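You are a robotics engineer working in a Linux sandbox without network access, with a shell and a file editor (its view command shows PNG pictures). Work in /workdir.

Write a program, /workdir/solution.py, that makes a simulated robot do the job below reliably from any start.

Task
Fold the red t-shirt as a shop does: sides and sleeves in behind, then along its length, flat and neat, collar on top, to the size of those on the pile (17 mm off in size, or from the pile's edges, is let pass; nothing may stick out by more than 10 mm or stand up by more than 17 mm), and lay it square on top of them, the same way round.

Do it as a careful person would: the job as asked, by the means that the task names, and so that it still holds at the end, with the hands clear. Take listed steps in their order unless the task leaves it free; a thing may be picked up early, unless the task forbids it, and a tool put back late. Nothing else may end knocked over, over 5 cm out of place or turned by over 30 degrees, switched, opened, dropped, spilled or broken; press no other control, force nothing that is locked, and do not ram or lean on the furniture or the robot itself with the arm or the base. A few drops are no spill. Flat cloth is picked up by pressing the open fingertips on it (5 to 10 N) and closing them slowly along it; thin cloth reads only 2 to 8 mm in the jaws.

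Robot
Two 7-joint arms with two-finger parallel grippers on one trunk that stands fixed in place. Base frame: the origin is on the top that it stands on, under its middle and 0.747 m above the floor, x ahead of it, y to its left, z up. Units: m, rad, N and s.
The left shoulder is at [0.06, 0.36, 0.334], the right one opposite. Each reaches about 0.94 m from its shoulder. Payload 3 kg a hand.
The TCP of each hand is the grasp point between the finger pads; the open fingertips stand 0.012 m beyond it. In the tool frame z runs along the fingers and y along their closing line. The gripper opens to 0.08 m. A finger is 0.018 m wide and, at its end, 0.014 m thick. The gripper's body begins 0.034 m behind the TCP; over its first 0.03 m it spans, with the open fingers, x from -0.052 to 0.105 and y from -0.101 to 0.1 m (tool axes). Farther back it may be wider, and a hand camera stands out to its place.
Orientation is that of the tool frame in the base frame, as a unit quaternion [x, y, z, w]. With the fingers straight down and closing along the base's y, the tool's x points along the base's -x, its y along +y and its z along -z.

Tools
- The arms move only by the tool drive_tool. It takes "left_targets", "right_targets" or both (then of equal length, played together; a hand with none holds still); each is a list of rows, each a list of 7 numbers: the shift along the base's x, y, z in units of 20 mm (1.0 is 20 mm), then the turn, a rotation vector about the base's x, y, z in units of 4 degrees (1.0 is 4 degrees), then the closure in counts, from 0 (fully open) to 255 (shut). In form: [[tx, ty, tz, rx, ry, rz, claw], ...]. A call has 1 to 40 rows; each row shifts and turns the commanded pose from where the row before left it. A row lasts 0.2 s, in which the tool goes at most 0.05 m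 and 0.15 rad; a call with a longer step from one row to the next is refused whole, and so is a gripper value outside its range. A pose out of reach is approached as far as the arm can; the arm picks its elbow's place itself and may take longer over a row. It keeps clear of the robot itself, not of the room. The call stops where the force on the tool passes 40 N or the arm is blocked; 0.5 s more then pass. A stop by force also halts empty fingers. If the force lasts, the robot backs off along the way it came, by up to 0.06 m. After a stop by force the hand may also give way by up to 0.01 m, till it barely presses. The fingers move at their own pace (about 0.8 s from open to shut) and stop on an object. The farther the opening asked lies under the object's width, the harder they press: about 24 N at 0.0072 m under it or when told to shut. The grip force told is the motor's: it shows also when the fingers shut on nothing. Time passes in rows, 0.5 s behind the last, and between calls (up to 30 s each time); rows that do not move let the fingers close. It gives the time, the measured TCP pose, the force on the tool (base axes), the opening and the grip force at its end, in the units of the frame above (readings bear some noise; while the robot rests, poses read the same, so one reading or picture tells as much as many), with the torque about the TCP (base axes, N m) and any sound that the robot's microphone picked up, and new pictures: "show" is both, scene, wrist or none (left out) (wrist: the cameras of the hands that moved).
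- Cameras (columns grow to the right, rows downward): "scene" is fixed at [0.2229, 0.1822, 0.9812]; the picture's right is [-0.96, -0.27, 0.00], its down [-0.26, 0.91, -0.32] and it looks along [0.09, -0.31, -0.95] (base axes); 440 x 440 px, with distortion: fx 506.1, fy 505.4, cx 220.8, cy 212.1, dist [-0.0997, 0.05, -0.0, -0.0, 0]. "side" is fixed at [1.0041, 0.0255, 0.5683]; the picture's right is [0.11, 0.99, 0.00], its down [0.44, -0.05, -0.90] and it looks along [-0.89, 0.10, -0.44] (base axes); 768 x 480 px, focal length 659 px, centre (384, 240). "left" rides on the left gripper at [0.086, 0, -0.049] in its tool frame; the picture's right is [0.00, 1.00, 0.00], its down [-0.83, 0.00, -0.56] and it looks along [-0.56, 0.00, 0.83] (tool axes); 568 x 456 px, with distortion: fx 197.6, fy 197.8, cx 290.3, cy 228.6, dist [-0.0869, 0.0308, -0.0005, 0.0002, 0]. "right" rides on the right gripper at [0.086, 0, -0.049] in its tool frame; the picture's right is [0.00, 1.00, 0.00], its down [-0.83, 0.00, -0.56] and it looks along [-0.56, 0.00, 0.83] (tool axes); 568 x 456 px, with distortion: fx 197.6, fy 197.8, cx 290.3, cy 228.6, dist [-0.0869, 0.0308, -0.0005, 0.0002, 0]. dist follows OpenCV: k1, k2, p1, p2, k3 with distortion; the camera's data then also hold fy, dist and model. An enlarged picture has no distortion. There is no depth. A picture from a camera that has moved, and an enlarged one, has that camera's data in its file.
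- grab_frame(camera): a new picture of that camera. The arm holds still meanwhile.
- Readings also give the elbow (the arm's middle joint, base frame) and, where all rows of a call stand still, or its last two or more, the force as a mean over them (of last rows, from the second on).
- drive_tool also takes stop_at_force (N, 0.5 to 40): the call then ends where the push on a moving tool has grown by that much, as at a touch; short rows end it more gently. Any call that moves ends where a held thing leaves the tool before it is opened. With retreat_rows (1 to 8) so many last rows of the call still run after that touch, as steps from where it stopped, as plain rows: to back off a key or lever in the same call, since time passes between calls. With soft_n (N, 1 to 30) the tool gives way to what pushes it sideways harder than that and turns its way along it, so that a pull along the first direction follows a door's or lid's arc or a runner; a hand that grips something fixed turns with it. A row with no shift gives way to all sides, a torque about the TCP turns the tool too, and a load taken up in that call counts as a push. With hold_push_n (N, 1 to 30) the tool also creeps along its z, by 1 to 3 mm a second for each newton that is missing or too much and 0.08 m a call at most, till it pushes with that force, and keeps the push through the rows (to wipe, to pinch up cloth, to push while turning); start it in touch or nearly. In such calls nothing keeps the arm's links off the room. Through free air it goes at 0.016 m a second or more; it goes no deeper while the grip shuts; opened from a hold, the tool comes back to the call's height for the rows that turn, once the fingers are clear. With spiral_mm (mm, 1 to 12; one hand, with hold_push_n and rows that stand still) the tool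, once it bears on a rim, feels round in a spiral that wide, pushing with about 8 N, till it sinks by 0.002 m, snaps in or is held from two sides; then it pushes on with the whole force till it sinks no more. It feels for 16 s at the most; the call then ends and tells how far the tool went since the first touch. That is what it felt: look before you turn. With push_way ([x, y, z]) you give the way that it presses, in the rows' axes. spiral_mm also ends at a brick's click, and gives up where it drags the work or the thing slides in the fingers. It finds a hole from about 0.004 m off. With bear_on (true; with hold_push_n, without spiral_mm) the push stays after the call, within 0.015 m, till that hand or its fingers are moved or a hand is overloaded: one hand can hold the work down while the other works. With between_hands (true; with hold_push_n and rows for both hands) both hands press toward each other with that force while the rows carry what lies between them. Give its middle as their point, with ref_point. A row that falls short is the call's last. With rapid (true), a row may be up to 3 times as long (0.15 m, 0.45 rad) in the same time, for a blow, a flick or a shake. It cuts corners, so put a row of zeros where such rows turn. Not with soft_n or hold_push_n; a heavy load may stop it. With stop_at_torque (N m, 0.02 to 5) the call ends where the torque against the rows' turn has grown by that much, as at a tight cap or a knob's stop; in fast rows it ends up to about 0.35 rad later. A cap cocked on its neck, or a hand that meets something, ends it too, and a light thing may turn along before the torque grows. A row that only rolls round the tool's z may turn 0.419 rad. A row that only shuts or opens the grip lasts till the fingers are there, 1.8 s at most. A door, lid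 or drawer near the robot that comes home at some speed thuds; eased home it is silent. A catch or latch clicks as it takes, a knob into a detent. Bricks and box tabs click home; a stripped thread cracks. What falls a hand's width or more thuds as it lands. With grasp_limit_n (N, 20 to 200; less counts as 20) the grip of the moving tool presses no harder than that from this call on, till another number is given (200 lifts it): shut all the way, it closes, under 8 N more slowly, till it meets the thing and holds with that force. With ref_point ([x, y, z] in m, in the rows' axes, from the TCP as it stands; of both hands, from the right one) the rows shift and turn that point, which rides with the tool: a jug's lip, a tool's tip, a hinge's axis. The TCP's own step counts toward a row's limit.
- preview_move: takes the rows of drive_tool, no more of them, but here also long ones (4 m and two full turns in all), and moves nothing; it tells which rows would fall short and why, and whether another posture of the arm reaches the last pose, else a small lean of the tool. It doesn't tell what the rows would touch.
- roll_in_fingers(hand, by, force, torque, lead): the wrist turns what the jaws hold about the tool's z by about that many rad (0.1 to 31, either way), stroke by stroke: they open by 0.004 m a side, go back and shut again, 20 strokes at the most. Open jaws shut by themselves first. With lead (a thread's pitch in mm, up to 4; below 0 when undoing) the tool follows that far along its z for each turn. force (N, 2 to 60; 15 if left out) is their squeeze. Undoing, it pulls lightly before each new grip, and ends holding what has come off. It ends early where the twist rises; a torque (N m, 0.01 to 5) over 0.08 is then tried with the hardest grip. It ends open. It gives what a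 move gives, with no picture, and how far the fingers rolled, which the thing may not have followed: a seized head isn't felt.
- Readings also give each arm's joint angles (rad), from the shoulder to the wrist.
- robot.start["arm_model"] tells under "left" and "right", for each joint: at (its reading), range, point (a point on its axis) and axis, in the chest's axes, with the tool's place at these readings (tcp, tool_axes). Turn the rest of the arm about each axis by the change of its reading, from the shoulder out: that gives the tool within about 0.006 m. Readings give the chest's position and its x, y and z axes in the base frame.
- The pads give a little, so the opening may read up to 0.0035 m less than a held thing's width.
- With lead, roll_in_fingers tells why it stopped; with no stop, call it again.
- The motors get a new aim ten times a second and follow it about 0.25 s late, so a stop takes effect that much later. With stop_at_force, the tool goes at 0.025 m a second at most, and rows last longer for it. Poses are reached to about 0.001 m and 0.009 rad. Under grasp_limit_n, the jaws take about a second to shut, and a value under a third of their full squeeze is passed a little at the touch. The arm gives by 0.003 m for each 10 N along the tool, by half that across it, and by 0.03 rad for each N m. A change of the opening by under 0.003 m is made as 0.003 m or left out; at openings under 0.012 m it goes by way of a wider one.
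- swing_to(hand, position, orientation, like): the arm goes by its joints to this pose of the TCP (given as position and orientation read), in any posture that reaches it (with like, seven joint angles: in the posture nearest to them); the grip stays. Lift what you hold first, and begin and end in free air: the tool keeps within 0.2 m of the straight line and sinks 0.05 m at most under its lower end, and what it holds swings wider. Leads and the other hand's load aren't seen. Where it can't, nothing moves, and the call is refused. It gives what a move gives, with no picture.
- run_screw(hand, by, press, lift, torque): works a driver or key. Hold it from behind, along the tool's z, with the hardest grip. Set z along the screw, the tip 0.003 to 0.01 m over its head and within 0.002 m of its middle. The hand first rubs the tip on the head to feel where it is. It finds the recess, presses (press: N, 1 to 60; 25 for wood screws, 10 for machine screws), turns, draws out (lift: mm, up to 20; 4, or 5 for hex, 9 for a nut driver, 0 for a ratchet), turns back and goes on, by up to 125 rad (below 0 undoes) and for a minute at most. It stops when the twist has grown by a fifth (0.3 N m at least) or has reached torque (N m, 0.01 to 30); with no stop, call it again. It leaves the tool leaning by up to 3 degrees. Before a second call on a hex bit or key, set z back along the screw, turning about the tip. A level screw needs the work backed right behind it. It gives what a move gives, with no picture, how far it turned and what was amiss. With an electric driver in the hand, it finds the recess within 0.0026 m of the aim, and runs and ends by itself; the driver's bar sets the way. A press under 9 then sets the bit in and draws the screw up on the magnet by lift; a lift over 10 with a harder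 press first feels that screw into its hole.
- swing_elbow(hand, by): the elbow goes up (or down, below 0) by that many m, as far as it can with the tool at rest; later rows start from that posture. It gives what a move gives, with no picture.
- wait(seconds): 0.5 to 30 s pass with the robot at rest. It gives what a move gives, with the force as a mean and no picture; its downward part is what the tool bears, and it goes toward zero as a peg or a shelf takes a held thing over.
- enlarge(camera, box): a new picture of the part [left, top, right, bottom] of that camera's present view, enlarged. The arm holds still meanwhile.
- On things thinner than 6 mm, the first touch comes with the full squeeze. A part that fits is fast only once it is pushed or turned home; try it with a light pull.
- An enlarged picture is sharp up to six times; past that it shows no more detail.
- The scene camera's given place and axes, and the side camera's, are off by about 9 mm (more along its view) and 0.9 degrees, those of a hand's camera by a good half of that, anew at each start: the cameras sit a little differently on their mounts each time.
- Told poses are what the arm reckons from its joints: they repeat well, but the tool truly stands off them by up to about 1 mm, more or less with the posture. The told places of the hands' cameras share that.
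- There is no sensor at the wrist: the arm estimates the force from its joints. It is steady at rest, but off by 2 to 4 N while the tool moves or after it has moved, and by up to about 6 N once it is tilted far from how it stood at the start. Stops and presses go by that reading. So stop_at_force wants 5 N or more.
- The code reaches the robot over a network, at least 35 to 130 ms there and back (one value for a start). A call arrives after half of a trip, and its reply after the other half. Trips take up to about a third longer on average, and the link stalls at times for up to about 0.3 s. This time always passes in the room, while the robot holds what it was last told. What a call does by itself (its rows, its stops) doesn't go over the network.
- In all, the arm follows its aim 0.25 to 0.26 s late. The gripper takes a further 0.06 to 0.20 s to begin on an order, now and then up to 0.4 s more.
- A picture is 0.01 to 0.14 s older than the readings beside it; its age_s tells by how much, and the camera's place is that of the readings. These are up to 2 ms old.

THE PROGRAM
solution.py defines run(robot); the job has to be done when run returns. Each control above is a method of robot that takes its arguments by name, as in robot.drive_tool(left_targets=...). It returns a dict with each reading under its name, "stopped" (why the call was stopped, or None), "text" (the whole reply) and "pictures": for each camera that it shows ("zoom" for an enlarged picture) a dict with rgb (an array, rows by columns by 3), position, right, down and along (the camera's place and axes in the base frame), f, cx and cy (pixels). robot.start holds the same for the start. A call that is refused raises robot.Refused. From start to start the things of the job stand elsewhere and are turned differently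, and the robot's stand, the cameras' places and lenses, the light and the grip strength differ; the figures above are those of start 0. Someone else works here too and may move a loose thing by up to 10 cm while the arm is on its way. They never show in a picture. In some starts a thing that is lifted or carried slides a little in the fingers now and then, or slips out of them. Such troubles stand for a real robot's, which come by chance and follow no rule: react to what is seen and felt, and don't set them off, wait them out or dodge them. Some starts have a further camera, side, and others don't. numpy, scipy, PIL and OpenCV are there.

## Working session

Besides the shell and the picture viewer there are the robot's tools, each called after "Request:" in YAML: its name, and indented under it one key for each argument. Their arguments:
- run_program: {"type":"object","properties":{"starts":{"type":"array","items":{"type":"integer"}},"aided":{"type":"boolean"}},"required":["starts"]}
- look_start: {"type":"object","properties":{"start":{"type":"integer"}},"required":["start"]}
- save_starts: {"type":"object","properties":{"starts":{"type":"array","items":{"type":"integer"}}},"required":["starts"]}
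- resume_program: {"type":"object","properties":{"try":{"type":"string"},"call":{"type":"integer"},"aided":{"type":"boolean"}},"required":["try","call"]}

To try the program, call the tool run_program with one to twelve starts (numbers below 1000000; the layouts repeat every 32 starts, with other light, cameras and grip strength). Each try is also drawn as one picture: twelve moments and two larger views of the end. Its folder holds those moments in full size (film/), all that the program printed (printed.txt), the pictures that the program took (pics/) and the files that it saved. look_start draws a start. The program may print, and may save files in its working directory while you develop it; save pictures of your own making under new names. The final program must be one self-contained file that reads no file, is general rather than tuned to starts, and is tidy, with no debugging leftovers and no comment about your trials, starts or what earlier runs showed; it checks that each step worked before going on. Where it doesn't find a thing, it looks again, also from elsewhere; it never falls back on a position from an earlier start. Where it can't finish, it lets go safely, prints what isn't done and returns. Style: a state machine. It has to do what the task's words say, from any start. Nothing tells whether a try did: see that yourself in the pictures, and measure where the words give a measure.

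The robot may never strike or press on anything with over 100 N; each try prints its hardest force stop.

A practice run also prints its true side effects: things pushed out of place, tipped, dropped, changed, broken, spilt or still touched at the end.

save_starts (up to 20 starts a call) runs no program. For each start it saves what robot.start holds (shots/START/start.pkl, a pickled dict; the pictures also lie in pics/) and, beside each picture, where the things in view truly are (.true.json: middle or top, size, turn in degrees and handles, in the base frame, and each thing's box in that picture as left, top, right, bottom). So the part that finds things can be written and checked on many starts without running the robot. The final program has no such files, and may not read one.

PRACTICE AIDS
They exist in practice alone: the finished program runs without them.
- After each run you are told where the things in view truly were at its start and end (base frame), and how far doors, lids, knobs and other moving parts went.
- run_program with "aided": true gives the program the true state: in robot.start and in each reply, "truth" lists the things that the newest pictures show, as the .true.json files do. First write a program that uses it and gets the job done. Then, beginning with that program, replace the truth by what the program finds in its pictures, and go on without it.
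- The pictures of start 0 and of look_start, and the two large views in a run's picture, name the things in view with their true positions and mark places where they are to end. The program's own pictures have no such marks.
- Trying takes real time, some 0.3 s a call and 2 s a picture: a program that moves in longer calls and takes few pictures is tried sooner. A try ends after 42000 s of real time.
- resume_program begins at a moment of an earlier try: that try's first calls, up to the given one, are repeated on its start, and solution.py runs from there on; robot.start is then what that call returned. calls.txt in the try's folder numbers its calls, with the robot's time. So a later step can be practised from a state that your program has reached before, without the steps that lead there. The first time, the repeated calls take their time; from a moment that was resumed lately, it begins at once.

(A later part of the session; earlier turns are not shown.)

```bash
cd /workdir/dev; cat m10_motion.py
```

```text
# ----------------------------------------------------------------------------------------------
# Arms: kinematics, clearance and motion
#
# A pose is six numbers: the place of the fingertips, then yaw, pitch and roll in degrees. With all
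# angles zero the fingers point down and close along y, and the camera is on the side of the robot.
# Pitch tips the wrist away from the camera, roll tips it along the closing line.
# ----------------------------------------------------------------------------------------------

FINGER_END = 0.012
FINGERS_DOWN = np.diag([-1.0, 1.0, -1.0])
# Balls round the wrist, gripper, camera and fingers, in the tool frame: x, y, z, radius.
HAND_BALLS = np.array([
    [0, 0, -0.235, 0.055], [0, 0, -0.185, 0.055], [0, 0, -0.13, 0.062],
    [0, 0.07, -0.068, 0.038], [0, -0.07, -0.068, 0.038], [0, 0.025, -0.068, 0.038],
    [0, -0.025, -0.068, 0.038], [-0.032, 0, -0.066, 0.026], [0.05, 0, -0.08, 0.025],
    [0.086, 0, -0.058, 0.025], [0, 0.03, -0.015, 0.024], [0, -0.03, -0.015, 0.024]])
# The lowest corners of the gripper's body and camera, in the tool frame.
HAND_CORNERS = np.array([[x, side * y, -0.034] for side in (1, -1)
                         for x, y in ((-0.052, 0.02), (-0.025, 0.1), (0.025, 0.1), (0.105, 0.025))])
LINK_RADII = np.array([0.085, 0.075, 0.07, 0.07, 0.07, 0.068, 0.068, 0.068, 0.065] + [0.052] * 6)
BALL_RADII = np.concatenate([LINK_RADII, HAND_BALLS[:, 3]])
BALL_LINKS = [0, 0, 0, 0, 1, 1, 2, 2, 3] + [4] * 6 + [6] * len(HAND_BALLS)
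COLUMN, MOVING, HAND = slice(0, 4), slice(4, None), slice(len(LINK_RADII), None)
# The camera mast on the robot's stand, as balls: x, y, z, radius.
MAST_BALLS = np.array([[0, 0, 0.03, 0.06], [0.03, 0, 0.09, 0.04]]
                      + [[-0.02 - 0.1 * z, 0, z, 0.04] for z in np.arange(0.12, 0.95, 0.07)])


def rotation(poses):
    """Orientation matrices of poses."""
    angles = np.asarray(poses)[..., 3:] * [1, 1, -1]
    matrices = Rotation.from_euler("ZYX", angles.reshape(-1, 3), degrees=True).as_matrix() @ FINGERS_DOWN
    return matrices.reshape(angles.shape[:-1] + (3, 3))


def ball_gap(a, radii_a, b, radii_b):
    """Least gap between two sets of balls; leading axes are kept."""
    square = (a * a).sum(-1)[..., :, None] + (b * b).sum(-1)[..., None, :] - 2 * a @ np.swapaxes(b, -1, -2)
    return (np.sqrt(np.maximum(square, 0)) - radii_a[:, None] - radii_b).min(axis=(-1, -2))


class Arm:
    """Kinematics of one arm, from the model that the robot tells. Works on many postures at once."""

    def __init__(self, model, chest):
        self.zero = np.array(model["at"])
        self.limits = np.array(model["range"])
        self.limits[3, 0] = 0.75  # a stretched elbow counts as the joint's end
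        points, axes = np.array(model["point"]) + chest, np.array([unit(a) for a in model["axis"]])
        self.foot, self.sense = points[0, :2], np.sign(axes[0, 2])
        self.joints = np.stack([np.c_[points, np.ones(7)], np.c_[axes, np.zeros(7)]], -1)
        self.twists = np.zeros((7, 4, 4))
        self.twists[:, :3, :3] = np.cross(np.eye(3), axes[:, None])
        self.twists[:, :3, 3] = np.cross(points, axes)
        self.squares = self.twists @ self.twists
        self.tool = np.eye(4)
        self.tool[:3, :3] = Rotation.from_matrix(np.array(model["tool_axes"]).T).as_matrix()
        self.tool[:3, 3] = np.array(model["tcp"]) + chest
        shoulder, elbow, wrist = points[1], points[3], points[4]
        fore = axes[4] * np.sign(axes[4] @ (wrist - elbow))
        balls = [at(shoulder, 0.08), at(shoulder, 0.2), shoulder + 0.055 * axes[1], shoulder - 0.055 * axes[1],
                 (shoulder + points[2]) / 2, 0.8 * points[2] + 0.2 * shoulder,
                 elbow + 0.045 * axes[3], elbow - 0.045 * axes[3], wrist - 0.27 * fore]
        balls += [wrist - back * fore + side * wide * axes[5]
                  for back, wide in ((0.17, 0.05), (0.085, 0.065), (0.0, 0.065)) for side in (1, -1)]
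        balls += list(self.tool[:3, 3] + HAND_BALLS[:, :3] @ self.tool[:3, :3].T)
        self.ball_points = np.c_[balls, np.ones(len(balls))][..., None]

    def frames(self, q):
        turned = (q - self.zero)[..., None, None]
        frames = np.eye(4) + np.sin(turned) * self.twists + (1 - np.cos(turned)) * self.squares
        for i in range(1, 7):
            frames[..., i, :, :] = frames[..., i - 1, :, :] @ frames[..., i, :, :]
        return frames

    def balls(self, q):
        return (self.frames(q)[..., BALL_LINKS, :3, :] @ self.ball_points)[..., 0]

    def slack(self, q):
        """How far each joint is from its nearer end, and the arm from having shoulder and wrist straight at once."""
        bent = 0.6 * np.hypot(q[..., 1:2], q[..., 5:6]) + 0.04
        return np.concatenate([np.minimum(q - self.limits[:, 0], self.limits[:, 1] - q), bent], -1)

    def follow(self, q, paths, rounds):
        """Joint angles along paths of poses, reached by the least joint motion as the robot does it."""
        rots = rotation(paths)
        places = paths[..., :3] - FINGER_END * rots[..., 2]
        q = np.tile(q, (len(paths), 1))
        joints, misses = np.empty(paths.shape[:2] + (7,)), np.empty(paths.shape[:2])
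        for step in range(paths.shape[1]):
            for _ in range(rounds):
                frames = self.frames(q)
                tool = frames[:, 6] @ self.tool
                spin = rots[:, step] @ np.swapaxes(tool[:, :3, :3], 1, 2)
                error = np.concatenate([places[:, step] - tool[:, :3, 3],
                                        (spin[:, [2, 0, 1], [1, 2, 0]] - spin[:, [1, 2, 0], [2, 0, 1]]) / 2], 1)
                lines = frames[:, :, :3] @ self.joints
                lever, axes = tool[:, None, :3, 3] - lines[..., 0], lines[..., 1]
                jacobian = np.concatenate([axes[..., [1, 2, 0]] * lever[..., [2, 0, 1]]
                                           - axes[..., [2, 0, 1]] * lever[..., [1, 2, 0]], axes], 2)
                pull = np.linalg.solve(np.swapaxes(jacobian, 1, 2) @ jacobian + 1e-4 * np.eye(6), error[..., None])
                q = q + np.clip((jacobian @ pull)[..., 0], -0.6, 0.6)
            joints[:, step], misses[:, step] = q, np.linalg.norm(error, axis=1)
        return joints, misses

    def posture(self, pose, swivel=0.0):
        """Easy joint angles for a pose, with the elbow swung aside by about so many rad."""
        bearing = heading(pose[:2] - self.foot)
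        roll = self.limits[6].mean() + math.radians(
            wrap(self.sense * (bearing - pose[3]) - math.degrees(self.limits[6].mean())))
        seed = np.array([self.sense * math.radians(bearing) - 0.9 * swivel, 0.3, swivel, 2.2, 0.0, 1.0, roll])
        return self.follow(seed, pose[None, None], 12)[0][0, 0]


class Way:
    """A waypoint of one hand.

    Without a place the hand stays where it is. Without a yaw it keeps the one it has, plus spin.
    give tells by how many degrees yaw, pitch and roll may depart from these wishes at little cost;
    with give=None the whole orientation stays as it was, but for spin. lean tips the wrist along
    the base's x and y by so many degrees, whatever the yaw.
    """

    def __init__(self, tip=None, yaw=None, pitch=0.0, roll=0.0, give=None, spin=0.0, lean=(0.0, 0.0),
                 claw=None, rows=1, speed=0.24):
        self.tip, self.yaw, self.pitch, self.roll, self.give = tip, yaw, pitch, roll, give
        self.spin, self.lean, self.claw, self.rows, self.speed = spin, lean, claw, rows, speed


EXACT, FREE = (0, 0, 0), (60, 40, 30)
# What has to be left to each limit: to be at ease, the step that makes a unit of strain, in a plan, and at the least.
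MARGINS = {"reach": (0.18, 0.06, 0.04, 0.02), "aim": (-0.02, 0.01, -0.006, -0.008), "room": (0.035, 0.012, 0.008, -0.004),
           "gap": (0.035, 0.01, 0.014, 0.0), "floor": (0.014, 0.005, 0.002, 0.0)}
# Where a swing may end short of its goal: how much farther apart, what share of the way back to rest, and how much higher.
DETOURS = ((0, 0, 0), (0.05, 0, 0.12), (0.12, 0, 0.2), (0.1, 0.5, 0.1), (0, 1, 0), (0.1, 1, 0.1))
# First guesses of the search for orientations: shares of the give in yaw, pitch and roll of both hands.
SCATTER = np.random.default_rng(0).normal(0.0, 0.5, (48, 6))


def rest_place(hand):
    return np.array([0.42, 0.2 * SIDE[hand], 0.36])


class Stance:
    """What a hand is told, and the joint angles that go with it."""

    def __init__(self, pose, claw, q):
        self.pose, self.claw, self.q = pose, claw, q


class Plan:
    """The chosen one of several moves: its number, cost and waypoints, and the stances at the first of them."""

    def __init__(self, index, cost, ways, first):
        self.index, self.cost, self.ways, self.first = index, cost, ways, first


class Body:
    """Moves the hands along waypoints, choosing their orientations so that the arms reach and keep clear."""

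    def __init__(self, robot):
        self.robot = robot
        chest = np.array(robot.start["chest position"])
        self.arms = {h: Arm(robot.start["arm_model"][h], chest) for h in HANDS}
        self.walls = [(np.array([-1.0, 0.0]), 0.2)]
        self.table = -0.005
        self.pile = None
        self.last = robot.start
        self.now = {h: Stance(np.zeros(6), 0 if self.opening(h) > 0.02 else SHUT, None) for h in HANDS}
        self.take_reading(robot.start, HANDS)

    def opening(self, hand):
        return self.last[hand + "_opening"]

    def measured(self, hand):
        """The pose that the hand has, as against the one it is told."""
        matrix = Rotation.from_quat(self.last[hand + "_orientation"]).as_matrix()
        yaw, pitch, roll = Rotation.from_matrix(matrix @ FINGERS_DOWN).as_euler("ZYX", degrees=True)
        return np.r_[self.last[hand + "_position"] + FINGER_END * matrix[:, 2], yaw, pitch, -roll]

    def tip(self, hand):
        return self.measured(hand)[:3]

    def fell_short(self):
        return "out of reach" in self.last["text"]

    def take_reading(self, reply, reset=()):
        self.last = reply
        for hand, old in self.now.items():
            pose = old.pose
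            if hand in reset:
                pose = self.measured(hand)
                pose[3] = old.pose[3] + wrap(pose[3] - old.pose[3])
            self.now[hand] = Stance(pose, old.claw, np.array(reply[hand + "_joint angles"]))

    def room(self, balls):
        """The gaps from an arm's balls to the walls, to the mast and from its hand to its own column."""
        moving, radii = balls[..., MOVING, :], BALL_RADII[MOVING]
        gaps = [(far - moving[..., :2] @ normal - radii).min(-1) for normal, far in self.walls]
        gaps.append(ball_gap(moving, radii, MAST_BALLS[:, :3], MAST_BALLS[:, 3]))
        gaps.append(ball_gap(balls[..., HAND, :], BALL_RADII[HAND], balls[..., COLUMN, :], BALL_RADII[COLUMN]))
        return np.stack(gaps, -1)

    def margins(self, paths, start, rounds):
        """Follows paths on the model. Gives the joint angles and, for each step, what is left to each limit."""
        joints, balls, left = {}, {}, {}
        for hand, arm in self.arms.items():
            if hand not in paths:
                balls[hand] = arm.balls(start[hand].q)
                continue
            q, misses = arm.follow(start[hand].q, paths[hand], rounds)
            joints[hand], balls[hand] = q, arm.balls(q)
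            corners = paths[hand][..., None, :3] + (HAND_CORNERS - FINGER_END * UP) @ np.swapaxes(
                rotation(paths[hand]), -1, -2)
            floor = corners[..., 2] - np.minimum(self.table, paths[hand][..., 2:3])
            if self.pile is not None:
                floor = np.minimum(floor, self.pile.distance(corners))
            left.update({(hand, "reach"): arm.slack(q), (hand, "aim"): -misses[..., None],
                         (hand, "room"): self.room(balls[hand]), (hand, "floor"): floor})
        left["other", "gap"] = ball_gap(balls["left"], BALL_RADII, balls["right"], BALL_RADII)[..., None]
        return joints, left

    def keys(self, hand, pose, ways):
        """The wished poses from this one on, and for each open choice how it changes them."""
        poses, choices = [pose], []
        for i, way in enumerate(ways, 1):
            pose = pose.copy()
            pose[:3] = pose[:3] if way.tip is None else way.tip
            pose[3] = (pose[3] if way.yaw is None else way.yaw) + way.spin
            if way.give is not None:
                outward = pose[:2] - self.arms[hand].foot
                lean = np.interp(norm(outward), [0.15, 0.22, 0.32, 0.45, 0.7, 0.8, 0.9], [40, 28, 14, 0, 0, -15, -45])
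                easy = lean * direction(heading(outward) - pose[3]) * (np.array(way.give[1:]) >= 20)
                pose[4:] = easy + [way.pitch, way.roll] + norm(way.lean) * direction(heading(way.lean) - pose[3])
                for column, give in enumerate(way.give, 3):
                    if give:
                        effect = np.zeros((len(ways) + 1, 6))
                        for j in range(i, len(ways) + 1):
                            later = ways[j - 1]
                            if j > i and (later.yaw is not None if column == 3 else later.give is not None):
                                break
                            effect[j, column] = give
                        choices.append((column - 3, effect))
            poses.append(pose)
        return np.array(poses), choices

    @staticmethod
    def blend(counts):
        """The matrix that spreads key poses evenly over so many steps each."""
        marks = np.concatenate([i + np.arange(1, n + 1) / n for i, n in enumerate(counts)])
        return np.maximum(0, 1 - np.abs(marks[:, None] - np.arange(len(counts) + 1)))

    @staticmethod
    def evened(ways):
        length = max(len(w) for w in ways.values())
        return {h: list(w) + [Way()] * (length - len(w)) for h, w in ways.items()}

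    def arrange(self, ways, start=None, rounds=7):
        """Settles the open orientations. Gives the cost and waypoints with nothing left open."""
        start, ways = start or self.now, self.evened(ways)
        keys, effects = {}, []
        for hand in ways:
            keys[hand], choices = self.keys(hand, start[hand].pose, ways[hand])
            effects += [(hand, *choice) for choice in choices]
        count = len(effects)
        basis = {h: np.array([e * (owner == h) for owner, _, e in effects]).reshape(count, *keys[h].shape) for h in ways}
        steps = np.max([np.maximum(np.linalg.norm(np.diff(k[:, :3], axis=0), axis=1) / 0.07,
                                   np.abs(np.diff(k[:, 3:], axis=0)).max(axis=1) / 25) for k in keys.values()], axis=0)
        opened = np.any([[bool(w.give and any(w.give)) for w in ways[h]] for h in ways], axis=0)
        blend = self.blend(np.maximum(np.ceil(steps), 1 + opened).astype(int))

        def strains(x):
            paths = {h: blend @ (keys[h] + np.tensordot(x, basis[h], 1)) for h in ways}
            joints, left = self.margins(paths, start, 2)
            parts = [np.maximum(0, MARGINS[kind][0] - value) / MARGINS[kind][1] for (_, kind), value in left.items()]
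            for hand, q in joints.items():
                parts += [np.diff(q, axis=1) / 1.2, q[:, -1:, 2] / 1.5]
            return np.concatenate([x] + [p.reshape(len(x), -1) for p in parts], axis=1)

        x = np.zeros(count)
        cost = float((strains(x[None]) ** 2).sum())
        if cost > 12 and count:
            groups = [3 * HANDS.index(hand) + column for hand, column, _ in effects]
            trials = np.vstack([x, SCATTER[:, groups]])
            costs = (strains(trials) ** 2).sum(axis=1)
            x, cost = trials[costs.argmin()], float(costs.min())
        for _ in range(rounds if count and cost > 1 else 0):
            probe = strains(x + np.vstack([np.zeros(count), 0.02 * np.eye(count)]))
            slope = (probe[1:] - probe[0]) / 0.02
            trials = np.array([x - np.linalg.solve(slope @ slope.T + damping * np.eye(count), slope @ probe[0])
                               for damping in (0.0, 1.0, 4.0, 16.0, 64.0, 256.0, 2000.0, 20000.0)])
            costs = (strains(trials) ** 2).sum(axis=1)
            gain = cost - costs.min()
            if gain > 0:
                x, cost = trials[costs.argmin()], float(costs.min())
            if gain < 0.05 + 0.01 * cost:
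                break
        settled = {}
        for hand in ways:
            poses = (keys[hand] + np.tensordot(x, basis[hand], 1))[1:]
            settled[hand] = [Way(p[:3], *p[3:], EXACT, claw=w.claw, rows=w.rows, speed=w.speed)
                             for p, w in zip(poses, ways[hand])]
        return cost, settled

    def rows(self, ways, start=None, strict=False):
        """One stance for each row of the move, checked on the model. Raises NoWay.

        Unless strict, a limit that is passed already at the start may stay so.
        """
        start, ways = start or self.now, self.evened(ways)
        keys = {h: self.keys(h, start[h].pose, w)[0] for h, w in ways.items()}
        counts = np.max([[max(way.rows, norm(step[:3]) / (0.2 * way.speed), norm(step[3:]) / 8.0) - 1e-6
                          for way, step in zip(ways[h], np.diff(keys[h], axis=0))] for h in ways], axis=0)
        counts = np.ceil(counts).astype(int)
        paths = {h: np.vstack([k[:1], self.blend(counts) @ k])[None] for h, k in keys.items()}
        joints, left = self.margins(paths, start, 3 if strict else 7)
        for (hand, kind), value in left.items():
            _, step, planned, least = MARGINS[kind]
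            short = (value[0] < (planned if strict else np.minimum(least, value[0, 0] - step / 5))).any(axis=1)
            if short.any():
                place = paths.get(hand, next(iter(paths.values())))[0, short.argmax(), :3]
                raise NoWay(f"not enough {kind} for the {hand} arm near {np.round(place, 2)}")
        stances = {}
        for hand in ways:
            claw, claws = start[hand].claw, []
            for way, n in zip(ways[hand], counts):
                claw = claw if way.claw is None else way.claw
                claws += [claw] * n
            stances[hand] = [Stance(*s) for s in zip(paths[hand][0, 1:], claws, joints[hand][0, 1:])]
        return stances

    def foresee(self, ways, start=None):
        """The stances of both hands after these waypoints. Raises NoWay."""
        start = start or self.now
        stances = self.rows(ways, start)
        return {h: stances[h][-1] if h in stances else start[h] for h in HANDS}

    def plan(self, options, enough=14.0):
        """Chooses among moves that begin with the hands empty: a later one only where it is much easier. Raises NoWay."""
        best, why = None, NoWay("there is no move to choose from")
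        for swivel in (0.0, 0.5, -0.5):
            for index, ways in enumerate(options):
                start = dict(self.now)
                for hand, (first, *_) in ways.items():
                    pose = self.keys(hand, start[hand].pose, [first])[0][1]
                    start[hand] = Stance(pose, start[hand].claw, self.arms[hand].posture(pose, swivel))
                cost, settled = self.arrange(ways, start)
                if best is None or cost < 0.8 * best.cost:
                    try:
                        start = self.foresee({h: w[:1] for h, w in settled.items()}, start)
                        self.rows(settled, start, strict=True)
                    except NoWay as refusal:
                        why = refusal
                        continue
                    best = Plan(index, cost, settled, {h: start[h] for h in ways})
                    if cost < enough:
                        return best
            if best is not None and best.cost < 4 * enough:
                break
        if best is None:
            raise why
        return best

    def swing_room(self, stances, order):
        """The least clearance while the arms swing by their joints to these stances, one after the other."""
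        now, gaps = dict(self.now), []
        for hand in order:
            balls = self.arms[hand].balls(np.linspace(now[hand].q, stances[hand].q, 14)[1:])
            others = self.arms[OTHER[hand]].balls(now[OTHER[hand]].q)
            gaps += [self.room(balls).min(), ball_gap(balls, BALL_RADII, others, BALL_RADII).min(),
                     (balls[:, HAND, 2] - BALL_RADII[HAND]).min() - self.table - 0.05]
            if self.pile is not None:
                gaps.append((self.pile.distance(balls[:, HAND]) - BALL_RADII[HAND]).min())
            now[hand] = stances[hand]
        return min(gaps)

    def swing_routes(self, first):
        """Stances from which the hands can go straight to these, each with the order to swing there in."""
        middle = np.mean([stance.pose[:3] for stance in first.values()], axis=0)
        start = {**self.now, **first}
        for give, (apart, back, up) in itertools.product((None, FREE), DETOURS):
            ways = {h: [Way((1 - back) * s.pose[:3] + back * rest_place(h) + apart * unit(s.pose[:3] - middle) + up * UP, give=give)]
                    for h, s in first.items()}
            try:
                stances = self.foresee(self.arrange(ways, start)[1], start)
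            except NoWay:
                continue
            order = max(itertools.permutations(first), key=lambda hands: self.swing_room(stances, hands))
            if self.swing_room(stances, order) > 0.003:
                yield stances, order

    def begin(self, plan):
        """Takes the hands to a plan's first waypoints: straight where that leaves the arms at ease, else by swings."""
        for hand, stance in plan.first.items():
            self.now[hand].pose[3] += 360 * round((stance.pose[3] - self.now[hand].pose[3]) / 360)
        first = {h: w[:1] for h, w in plan.ways.items()}
        with contextlib.suppress(NoWay):
            self.rows(plan.ways, self.foresee(first), strict=True)
            if self.arrange(plan.ways)[0] < 1.3 * plan.cost + 8:
                return self.move(first)
        for route in self.swing_routes(plan.first):
            with contextlib.suppress(NoWay):
                stopped = self.swing(*route)
                arrived = all(norm(self.now[h].pose[:3] - w[0].tip) < 0.005 for h, w in first.items())
                return stopped if stopped or arrived else self.move(first)
        self.rows(plan.ways)
        return self.move(first)

    def swing(self, stances, order):
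        for hand in order:
            pose, matrix = stances[hand].pose, rotation(stances[hand].pose)
            try:
                reply = self.robot.swing_to(hand=hand, position=(pose[:3] - FINGER_END * matrix[:, 2]).tolist(),
                                            orientation=Rotation.from_matrix(matrix).as_quat().tolist(),
                                            like=stances[hand].q.tolist())
            except self.robot.Refused as refusal:
                raise NoWay(f"the {hand} arm can't swing there") from refusal
            self.now[hand].pose = pose.copy()
            self.take_reading(reply, (hand,))
            if reply["stopped"]:
                return reply["stopped"]
        return None

    def move(self, ways, jolts=0, **options):
        """Drives the hands along the waypoints. Gives the reason where the move was stopped, else None.

        The move goes on after a row that fell a little short, and after so many stops by force.
        """
        if any(w.give and any(w.give) for hand in ways for w in ways[hand]):
            ways = self.arrange(ways)[1]
        stances = self.rows(ways)
        while any(stances.values()):
            reply = self.drive({hand: rows[:40] for hand, rows in stances.items()}, options)
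            jolt = re.search(r"row (\d+).*passed its limit", reply["stopped"] or "")
            short = re.search(r"out of reach.*row (\d+)", reply["text"])
            self.take_reading(reply, ways if reply["stopped"] or short else ())
            done, jolts = int(jolt[1]) - 1 if jolt else int(short[1]) if short else 40, jolts - bool(jolt)
            offs = np.abs([self.tip(hand) - rows[:max(done, 1)][-1].pose[:3] for hand, rows in stances.items()])
            if reply["stopped"] and not (jolt and jolts >= 0 and (offs < [0.035, 0.035, 0.006]).all()):
                return reply["stopped"]
            if short and offs.max() > 0.035:
                return "a hand fell short"
            stances = {hand: rows[done:] for hand, rows in stances.items()}
        return None

    def drive(self, stances, options):
        call = dict(options)
        for hand, rows in stances.items():
            poses = np.array([s.pose for s in [self.now[hand]] + rows])
            rots = rotation(poses)
            shifts = np.diff(poses[:, :3] - FINGER_END * rots[..., 2], axis=0)
            spins = Rotation.from_matrix(rots[1:] @ np.swapaxes(rots[:-1], 1, 2)).as_rotvec()
            if np.linalg.norm(shifts, axis=1).max() > 0.0499 or np.linalg.norm(spins, axis=1).max() > 0.149:
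                call["rapid"] = True
            call[hand + "_targets"] = [[*map(float, shift / 0.02), *map(float, np.degrees(spin) / 4), int(s.claw)]
                                       for shift, spin, s in zip(shifts, spins, rows)]
            self.now[hand] = rows[-1]
        return self.robot.drive_tool(**call)
```

```bash
cd /workdir/dev; cat m30_sight.py
```

```text
def tones(rgb, ground):
    """The colours in units of the table top's, which is the bright part of the given cells."""
    values = rgb[ground].astype(np.float32)
    white = np.median(values[values[:, 1] >= np.percentile(values[:, 1], 80)], axis=0)
    return np.moveaxis((cv2.GaussianBlur(rgb.astype(np.float32), (0, 0), 0.7) + 3) / (white + 3), 2, 0)


def is_red(red, green, blue):
    return (red > 1.32 * green) & (red > 1.28 * blue) & (green * green < 1.3 * red * blue)


def is_blue(red, green, blue):
    return (blue > 1.35 * red) & (blue > 1.16 * green)


def is_red_or_blue(*tone):
    return is_red(*tone) | is_blue(*tone)


def largest_patch(mask):
    """The largest connected part of a mask, with its holes filled."""
    mask = cv2.morphologyEx(mask.astype(np.uint8), cv2.MORPH_OPEN, np.ones((3, 3), np.uint8))
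    contours = cv2.findContours(mask, cv2.RETR_EXTERNAL, cv2.CHAIN_APPROX_SIMPLE)[0]
    patch = np.zeros_like(mask)
    if contours:
        cv2.drawContours(patch, [max(contours, key=cv2.contourArea)], 0, 1, -1)
    return patch > 0


# ----------------------------------------------------------------------------------------------
# Shapes
#
# A place on a shirt is two numbers: how far up from the hem, and how far to the left of the middle.
# ----------------------------------------------------------------------------------------------

BODY, SHOULDER, LENGTH = 0.156, 0.419, 0.436
SLEEVE_TIP = np.array([0.33, 0.248])
HALF_SHIRT = np.array([[0, BODY], [0.253, BODY], [0.25, 0.199], SLEEVE_TIP, [0.384, 0.16], [0.421, 0.07],
                       [LENGTH, 0.054], [0.425, 0.03]])
# The parts of the upper edge that may lie folded over: places along each, and the way to stroke it open.
FLAPS = [(np.linspace([0.425, -0.05], [0.425, 0.05], 9), direction(0))] + [
    (np.linspace(first, last, 9) * [1, side], direction(side * way)) for side in (1, -1)
    for first, last, way in (([0.412, 0.1], [0.349, 0.222], 27), ([0.325, 0.243], [0.275, 0.213], 95))]
PACKET = np.array([0.22, 0.18])


def pattern(right=-1.0, left=1.0, bottom=0.0):
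    """Points evenly spread round a t-shirt that is cut off at these lines."""
    corners = np.vstack([HALF_SHIRT, HALF_SHIRT[::-1] * [1, -1]])
    for column, bound, sign in ((1, right, 1), (1, left, -1), (0, bottom, 1)):
        kept = []
        for a, b in zip(corners, np.roll(corners, -1, axis=0)):
            in_a, in_b = sign * (a[column] - bound), sign * (b[column] - bound)
            kept += [a] if in_a >= 0 else []
            kept += [a + (b - a) * in_a / (in_a - in_b)] if in_a * in_b < 0 else []
        corners = np.array(kept)
    corners = np.vstack([corners, corners[:1]])
    run = np.r_[0, np.cumsum(np.linalg.norm(np.diff(corners, axis=0), axis=1))]
    marks = np.arange(0, run[-1], 0.006)
    return np.c_[np.interp(marks, run, corners[:, 0]), np.interp(marks, run, corners[:, 1])]


def packet_pattern(size=PACKET):
    """Points round a folded t-shirt, counted from the middle of its fold."""
    return pattern(-size[1] / 2, size[1] / 2, LENGTH - size[0]) - [LENGTH - size[0], 0]


class Frame:
    """A shirt's own axes on the table: the origin, the heading from hem to collar, and the scales."""

    def __init__(self, origin, angle, scale=(1.0, 1.0)):
        self.origin, self.angle, self.scale = np.array(origin, float), float(angle), np.array(scale, float)
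        self.axes = np.array([direction(angle), direction(angle + 90)])

    def place(self, own):
        return self.origin + (np.asarray(own, float) * self.scale) @ self.axes

    def own(self, xy):
        return (np.asarray(xy, float)[..., :2] - self.origin) @ self.axes.T / self.scale

    def offset(self, other, own):
        """How far these places of its own lie at most from where another frame has them."""
        return np.linalg.norm(self.place(own) - other.place(own), axis=1).max()

    def toward(self, goal, share, pivot):
        """The frame so far on the way to another, with this place of its own going straight."""
        turned = Frame((1 - share) * self.place(pivot) + share * goal.place(pivot),
                       self.angle + share * wrap(goal.angle - self.angle))
        return Frame(turned.place(-pivot), turned.angle)


class Outline:
    """A patch of one colour on a level plane, as far as all the pictures agree on it."""

    def __init__(self, pictures, colour, height, table, grid):
        self.grid, self.height = grid, height
        on_table = table.covers(grid.xy)
        self.seen, coloured, ruled_out = np.zeros((3, *grid.shape), bool)
        for picture in pictures:
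            rgb, seen = grid.flatten(picture, height)
            seen &= on_table & picture.unhidden(np.dstack([grid.xy, np.full(grid.shape, height)]))
            if seen.any():
                mask = seen & colour(*tones(rgb, seen))
                coloured |= mask
                ruled_out |= seen & ~ndimage.binary_fill_holes(mask)
                self.seen |= seen
        self.mask = largest_patch(self.seen & ~ruled_out)
        self.area = self.mask.sum() * grid.cell ** 2
        self.points, self.print_points = grid.xy[self.mask], grid.xy[self.mask & ~coloured]
        self.printed = len(self.print_points) * grid.cell ** 2
        self.middle = self.points.mean(axis=0) if self.area else None
        inside, outside, self.in_view, self.plain = (
            grid.cell * (cv2.distanceTransform(m.astype(np.uint8), cv2.DIST_L2, 5) - 0.5)
            for m in (self.mask | ~self.seen, ~self.mask, self.seen, self.mask & coloured))
        self.depths = np.where(self.mask, inside, -outside)

    def depth(self, xy):
        """How far inside the patch these places are."""
        return self.grid.sample(self.depths, xy, -0.1)

    def shows(self, xy):
        return self.grid.sample(self.in_view, xy) > 0.006

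    def agreement(self, xy, within=0.007):
        """For each of these places, how well it lies on the outline, from 0 to 1; unseen ones count a half."""
        return np.where(self.shows(xy), np.exp(-(self.depth(xy) / within) ** 2), 0.5)

    def refine(self, frame, points):
        """The frame near this one in which the points lie best on the outline."""
        middle = points.mean(axis=0)

        def framed(x):
            trial = Frame((0, 0), frame.angle + 300 * x[2], frame.scale * (1 + 5 * x[3:]))
            return Frame(frame.place(middle) + x[:2] - trial.place(middle), trial.angle, trial.scale)

        def gaps(x):
            trial = framed(x)
            xy = trial.place(points)
            return np.r_[self.depth(xy) * self.shows(xy), np.repeat(0.015 * (trial.scale - 1), 8)]

        x = np.zeros(5)
        for softness in (0.01, 0.003):
            x = optimize.least_squares(gaps, x, loss="cauchy", f_scale=softness, x_scale=0.01, max_nfev=15).x
        return framed(x)

    def fit(self, points, angles=range(0, 360, 4)):
        """The frame in which a pattern lies best on the outline, going by its lower edge."""
        angles, cells, bottom = np.array(angles, float), self.points[::5], points[:, 0].min()
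        low = points[points[:, 0] < bottom + 0.05, 1]
        frames = []
        for angle in angles:
            own = Frame((0, 0), angle).own(cells)
            edge = np.percentile(own[:, 0], 2) - 0.006
            across = np.percentile(own[own[:, 0] < edge + 0.05, 1], [2, 98]).mean()
            frames.append(Frame(Frame((0, 0), angle).place([edge - bottom, across - (low.min() + low.max()) / 2]), angle))
        scores = np.array([self.agreement(f.place(points), 0.014).mean() for f in frames])
        best = []
        while len(best) < 4 and scores.max() > 0:
            best.append(self.refine(frames[scores.argmax()], points))
            scores[np.abs(wrap(angles - angles[scores.argmax()])) < 25] = 0
        return max(best, key=lambda f: self.agreement(f.place(points), 0.005).mean() - np.abs(f.scale - 1).sum())

    def hem(self):
        """The frame of a t-shirt whose hem lies flat on the robot's side of the patch; None if there is no such hem."""
        points = pattern()[pattern()[:, 0] < 0.06]
        frame = self.fit(points, range(-60, 61, 4))
        agreement, parts = self.agreement(frame.place(points), 0.01), np.sign(points[:, 1]) * (points[:, 0] > 0.004)
        fits = all(agreement[parts == part].mean() > 0.8 for part in (-1, 0, 1)) and abs(frame.scale[1] - 1) < 0.08
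        return Frame(frame.origin, frame.angle) if fits else None

    def hull(self):
        return cv2.convexHull(self.points.astype(np.float32))[:, 0]

    def tip(self, place, inset):
        """A place to pinch the corner near this place, and the heading in which that corner points."""
        near = self.points[np.linalg.norm(self.points - place, axis=1) < 0.04]
        outward = unit(place - near.mean(axis=0))
        return place - inset * outward, heading(outward)

    def edge(self, frame, axis, side, first, last):
        """The frame's own places on the edge that faces along one of its axes, from first to last on the other."""
        own = frame.own(self.points)
        slices = [own[np.abs(own[:, 1 - axis] - mark) < 0.003] for mark in np.arange(first, last, 0.006)]
        places = np.reshape([cells[np.argmax(side * cells[:, axis])] for cells in slices if len(cells)], (-1, 2))
        return places[self.shows(frame.place(places))]

    def shortfall(self, places, way):
        """How far the patch ends short of each of these places, going along this way; zero where that end is not in view."""
        backs = np.arange(0, 0.26, 0.003)
        short = backs[(self.depth(places[:, None] - np.outer(backs, way)) > 0).argmax(axis=1)]
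        return short * self.shows(places - np.outer(short, way))

    def farthest(self, place):
        return self.points[np.linalg.norm(self.points - place, axis=1).argmax()]


# ----------------------------------------------------------------------------------------------
# The table and the pile
# ----------------------------------------------------------------------------------------------

# The plates under the arms: the middle of the left one, and half their size.
PLATE, PLATE_HALF = np.array([0.03, 0.36]), np.array([0.13, 0.10])
# How far under its top a folded shirt is widest.
ROUNDING = 0.009


def box_distance(offsets, half):
    beyond = np.abs(offsets) - half
    return np.linalg.norm(np.maximum(beyond, 0), axis=-1) + np.minimum(beyond.max(axis=-1), 0)


def beside_plates(xy):
    return box_distance(np.stack([xy[..., 0], np.abs(xy[..., 1])], -1) - PLATE, PLATE_HALF)


class Table:
    """The top that the robot stands on: its height, its front edge and its sides."""

    def __init__(self, pictures, height):
        self.height = height
        grid, slopes = Grid((-0.1, -0.9), (0.9, 0.9), 0.004), []
        for picture in pictures:
            rgb, seen = grid.flatten(picture, self.height)
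            tone = cv2.GaussianBlur(np.log(rgb.astype(np.float32) + 12), (0, 0), 1.0)
            slopes.append((*np.gradient(tone, axis=(0, 1)), cv2.erode(seen.astype(np.uint8), grid.disc(0.012))))

        def nearest_edge(angles, fars, along, contrast=0.06):
            """Heading and distance of the nearest long straight edge, and how clear it is."""
            score = np.zeros((len(angles), len(fars)))
            for row, normal in zip(score, map(direction, angles)):
                cells = np.round(grid.index(fars[:, None, None] * normal + along[:, None] * perp(normal))).astype(int)
                cells = tuple(np.moveaxis(np.clip(cells, 0, np.array(grid.shape) - 1), 2, 0))
                edges = [(np.linalg.norm(dx[cells] * normal[0] + dy[cells] * normal[1], axis=-1)
                          - 2 * np.linalg.norm(dy[cells] * normal[0] - dx[cells] * normal[1], axis=-1)) * seen[cells]
                         for dx, dy, seen in slopes]
                row += np.clip(np.max(edges, axis=0) / contrast, 0, 1).mean(axis=1)
            profile = score.max(axis=0)
            first = int(np.argmax(profile > 0.7 * profile.max()))
            peak = first + int(np.argmax(profile[first:first + 8]))
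            return angles[np.argmax(score[:, peak])], fars[peak], profile[peak]

        along = np.arange(-0.42, 0.421, 0.012)
        angle, far, _ = nearest_edge(np.arange(-45, 45.1), np.arange(0.24, 0.86, 0.004), along)
        angle, self.far, _ = nearest_edge(angle + np.arange(-2, 2.1, 0.25), far + np.arange(-0.012, 0.03, 0.002), along, 1.0)
        self.normal, self.sides, self.leeway = direction(angle), [], math.inf
        for side in (1, -1):
            outward = side * perp(self.normal)
            least = PLATE * [1, side] @ outward + 0.08
            _, far, clear = nearest_edge([heading(outward)], np.arange(least + 0.03, 0.82, 0.004),
                                         -side * (self.far - np.arange(0.02, 0.3, 0.008)))
            self.sides.append((outward, far if clear > 0.6 else least))

    def inset(self, xy):
        return self.far - np.asarray(xy)[..., :2] @ self.normal

    def settle_sides(self, places):
        """Moves the sides out as far as these places, which are known to be on the top, and disregards all beyond."""
        self.sides, self.leeway = [(outward, max(far, (places @ outward).max())) for outward, far in self.sides], 0.05

    def covers(self, xy):
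        return np.all([self.inset(xy) > 0.002] + [xy @ outward < far + self.leeway for outward, far in self.sides], axis=0)


class Pile:
    """The folded shirts: the height of their top, and its frame with the origin in the middle of the fold."""

    def __init__(self, pictures, table):
        wide = Grid((-0.1, -0.85), (0.8, 0.85), 0.005)
        found = max((Outline([p], is_blue, table.height + 0.05, table, wide) for p in pictures), key=lambda o: o.area)
        if found.area < 0.02:
            raise Trouble("the pile is not in sight")
        self.middle, self.top = found.middle, table.height + 0.06
        self.measure(pictures, table)

    def measure(self, pictures, table):
        outline = Outline(pictures, is_blue, self.top - ROUNDING, table, Grid(self.middle - 0.25, self.middle + 0.25, 0.0015))
        if outline.area < 0.02:
            raise Trouble("the pile is not in sight")
        fitted = outline.fit(packet_pattern())
        frame = Frame(fitted.origin, fitted.angle)
        own = frame.own(outline.points)
        self.size = np.ptp(own, axis=0)
        self.frame = Frame(frame.place(own.min(axis=0) + [0, self.size[1] / 2]), frame.angle)
        self.middle = self.frame.place([self.size[0] / 2, 0])

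    def surface(self, pictures, lowest, highest):
        """Points all over the pile, short of its rim, with their heights above its top."""
        points = relief(pictures, Grid(self.middle - 0.17, self.middle + 0.17, 0.0012), self.top + np.arange(lowest, highest, 0.001))
        return points[self.beside(points) < -0.022] - self.top * UP

    def moved(self, shift):
        """The pile as it would stand after this shift."""
        pile = copy.copy(self)
        pile.frame, pile.middle = Frame(self.frame.origin + shift, self.frame.angle), self.middle + shift
        return pile

    def overhang(self, xy):
        """How far these places reach beyond the fold and the right side, and beyond the collar and the left side."""
        own = self.frame.own(xy) - [self.size[0] / 2, 0]
        return np.array([-own.min(axis=0), own.max(axis=0)]) - self.size / 2

    def beside(self, xy):
        return box_distance(self.frame.own(xy) - [self.size[0] / 2, 0], self.size / 2 + 0.006)

    def distance(self, points):
        return np.maximum(self.beside(points), points[..., 2] - self.top)
```

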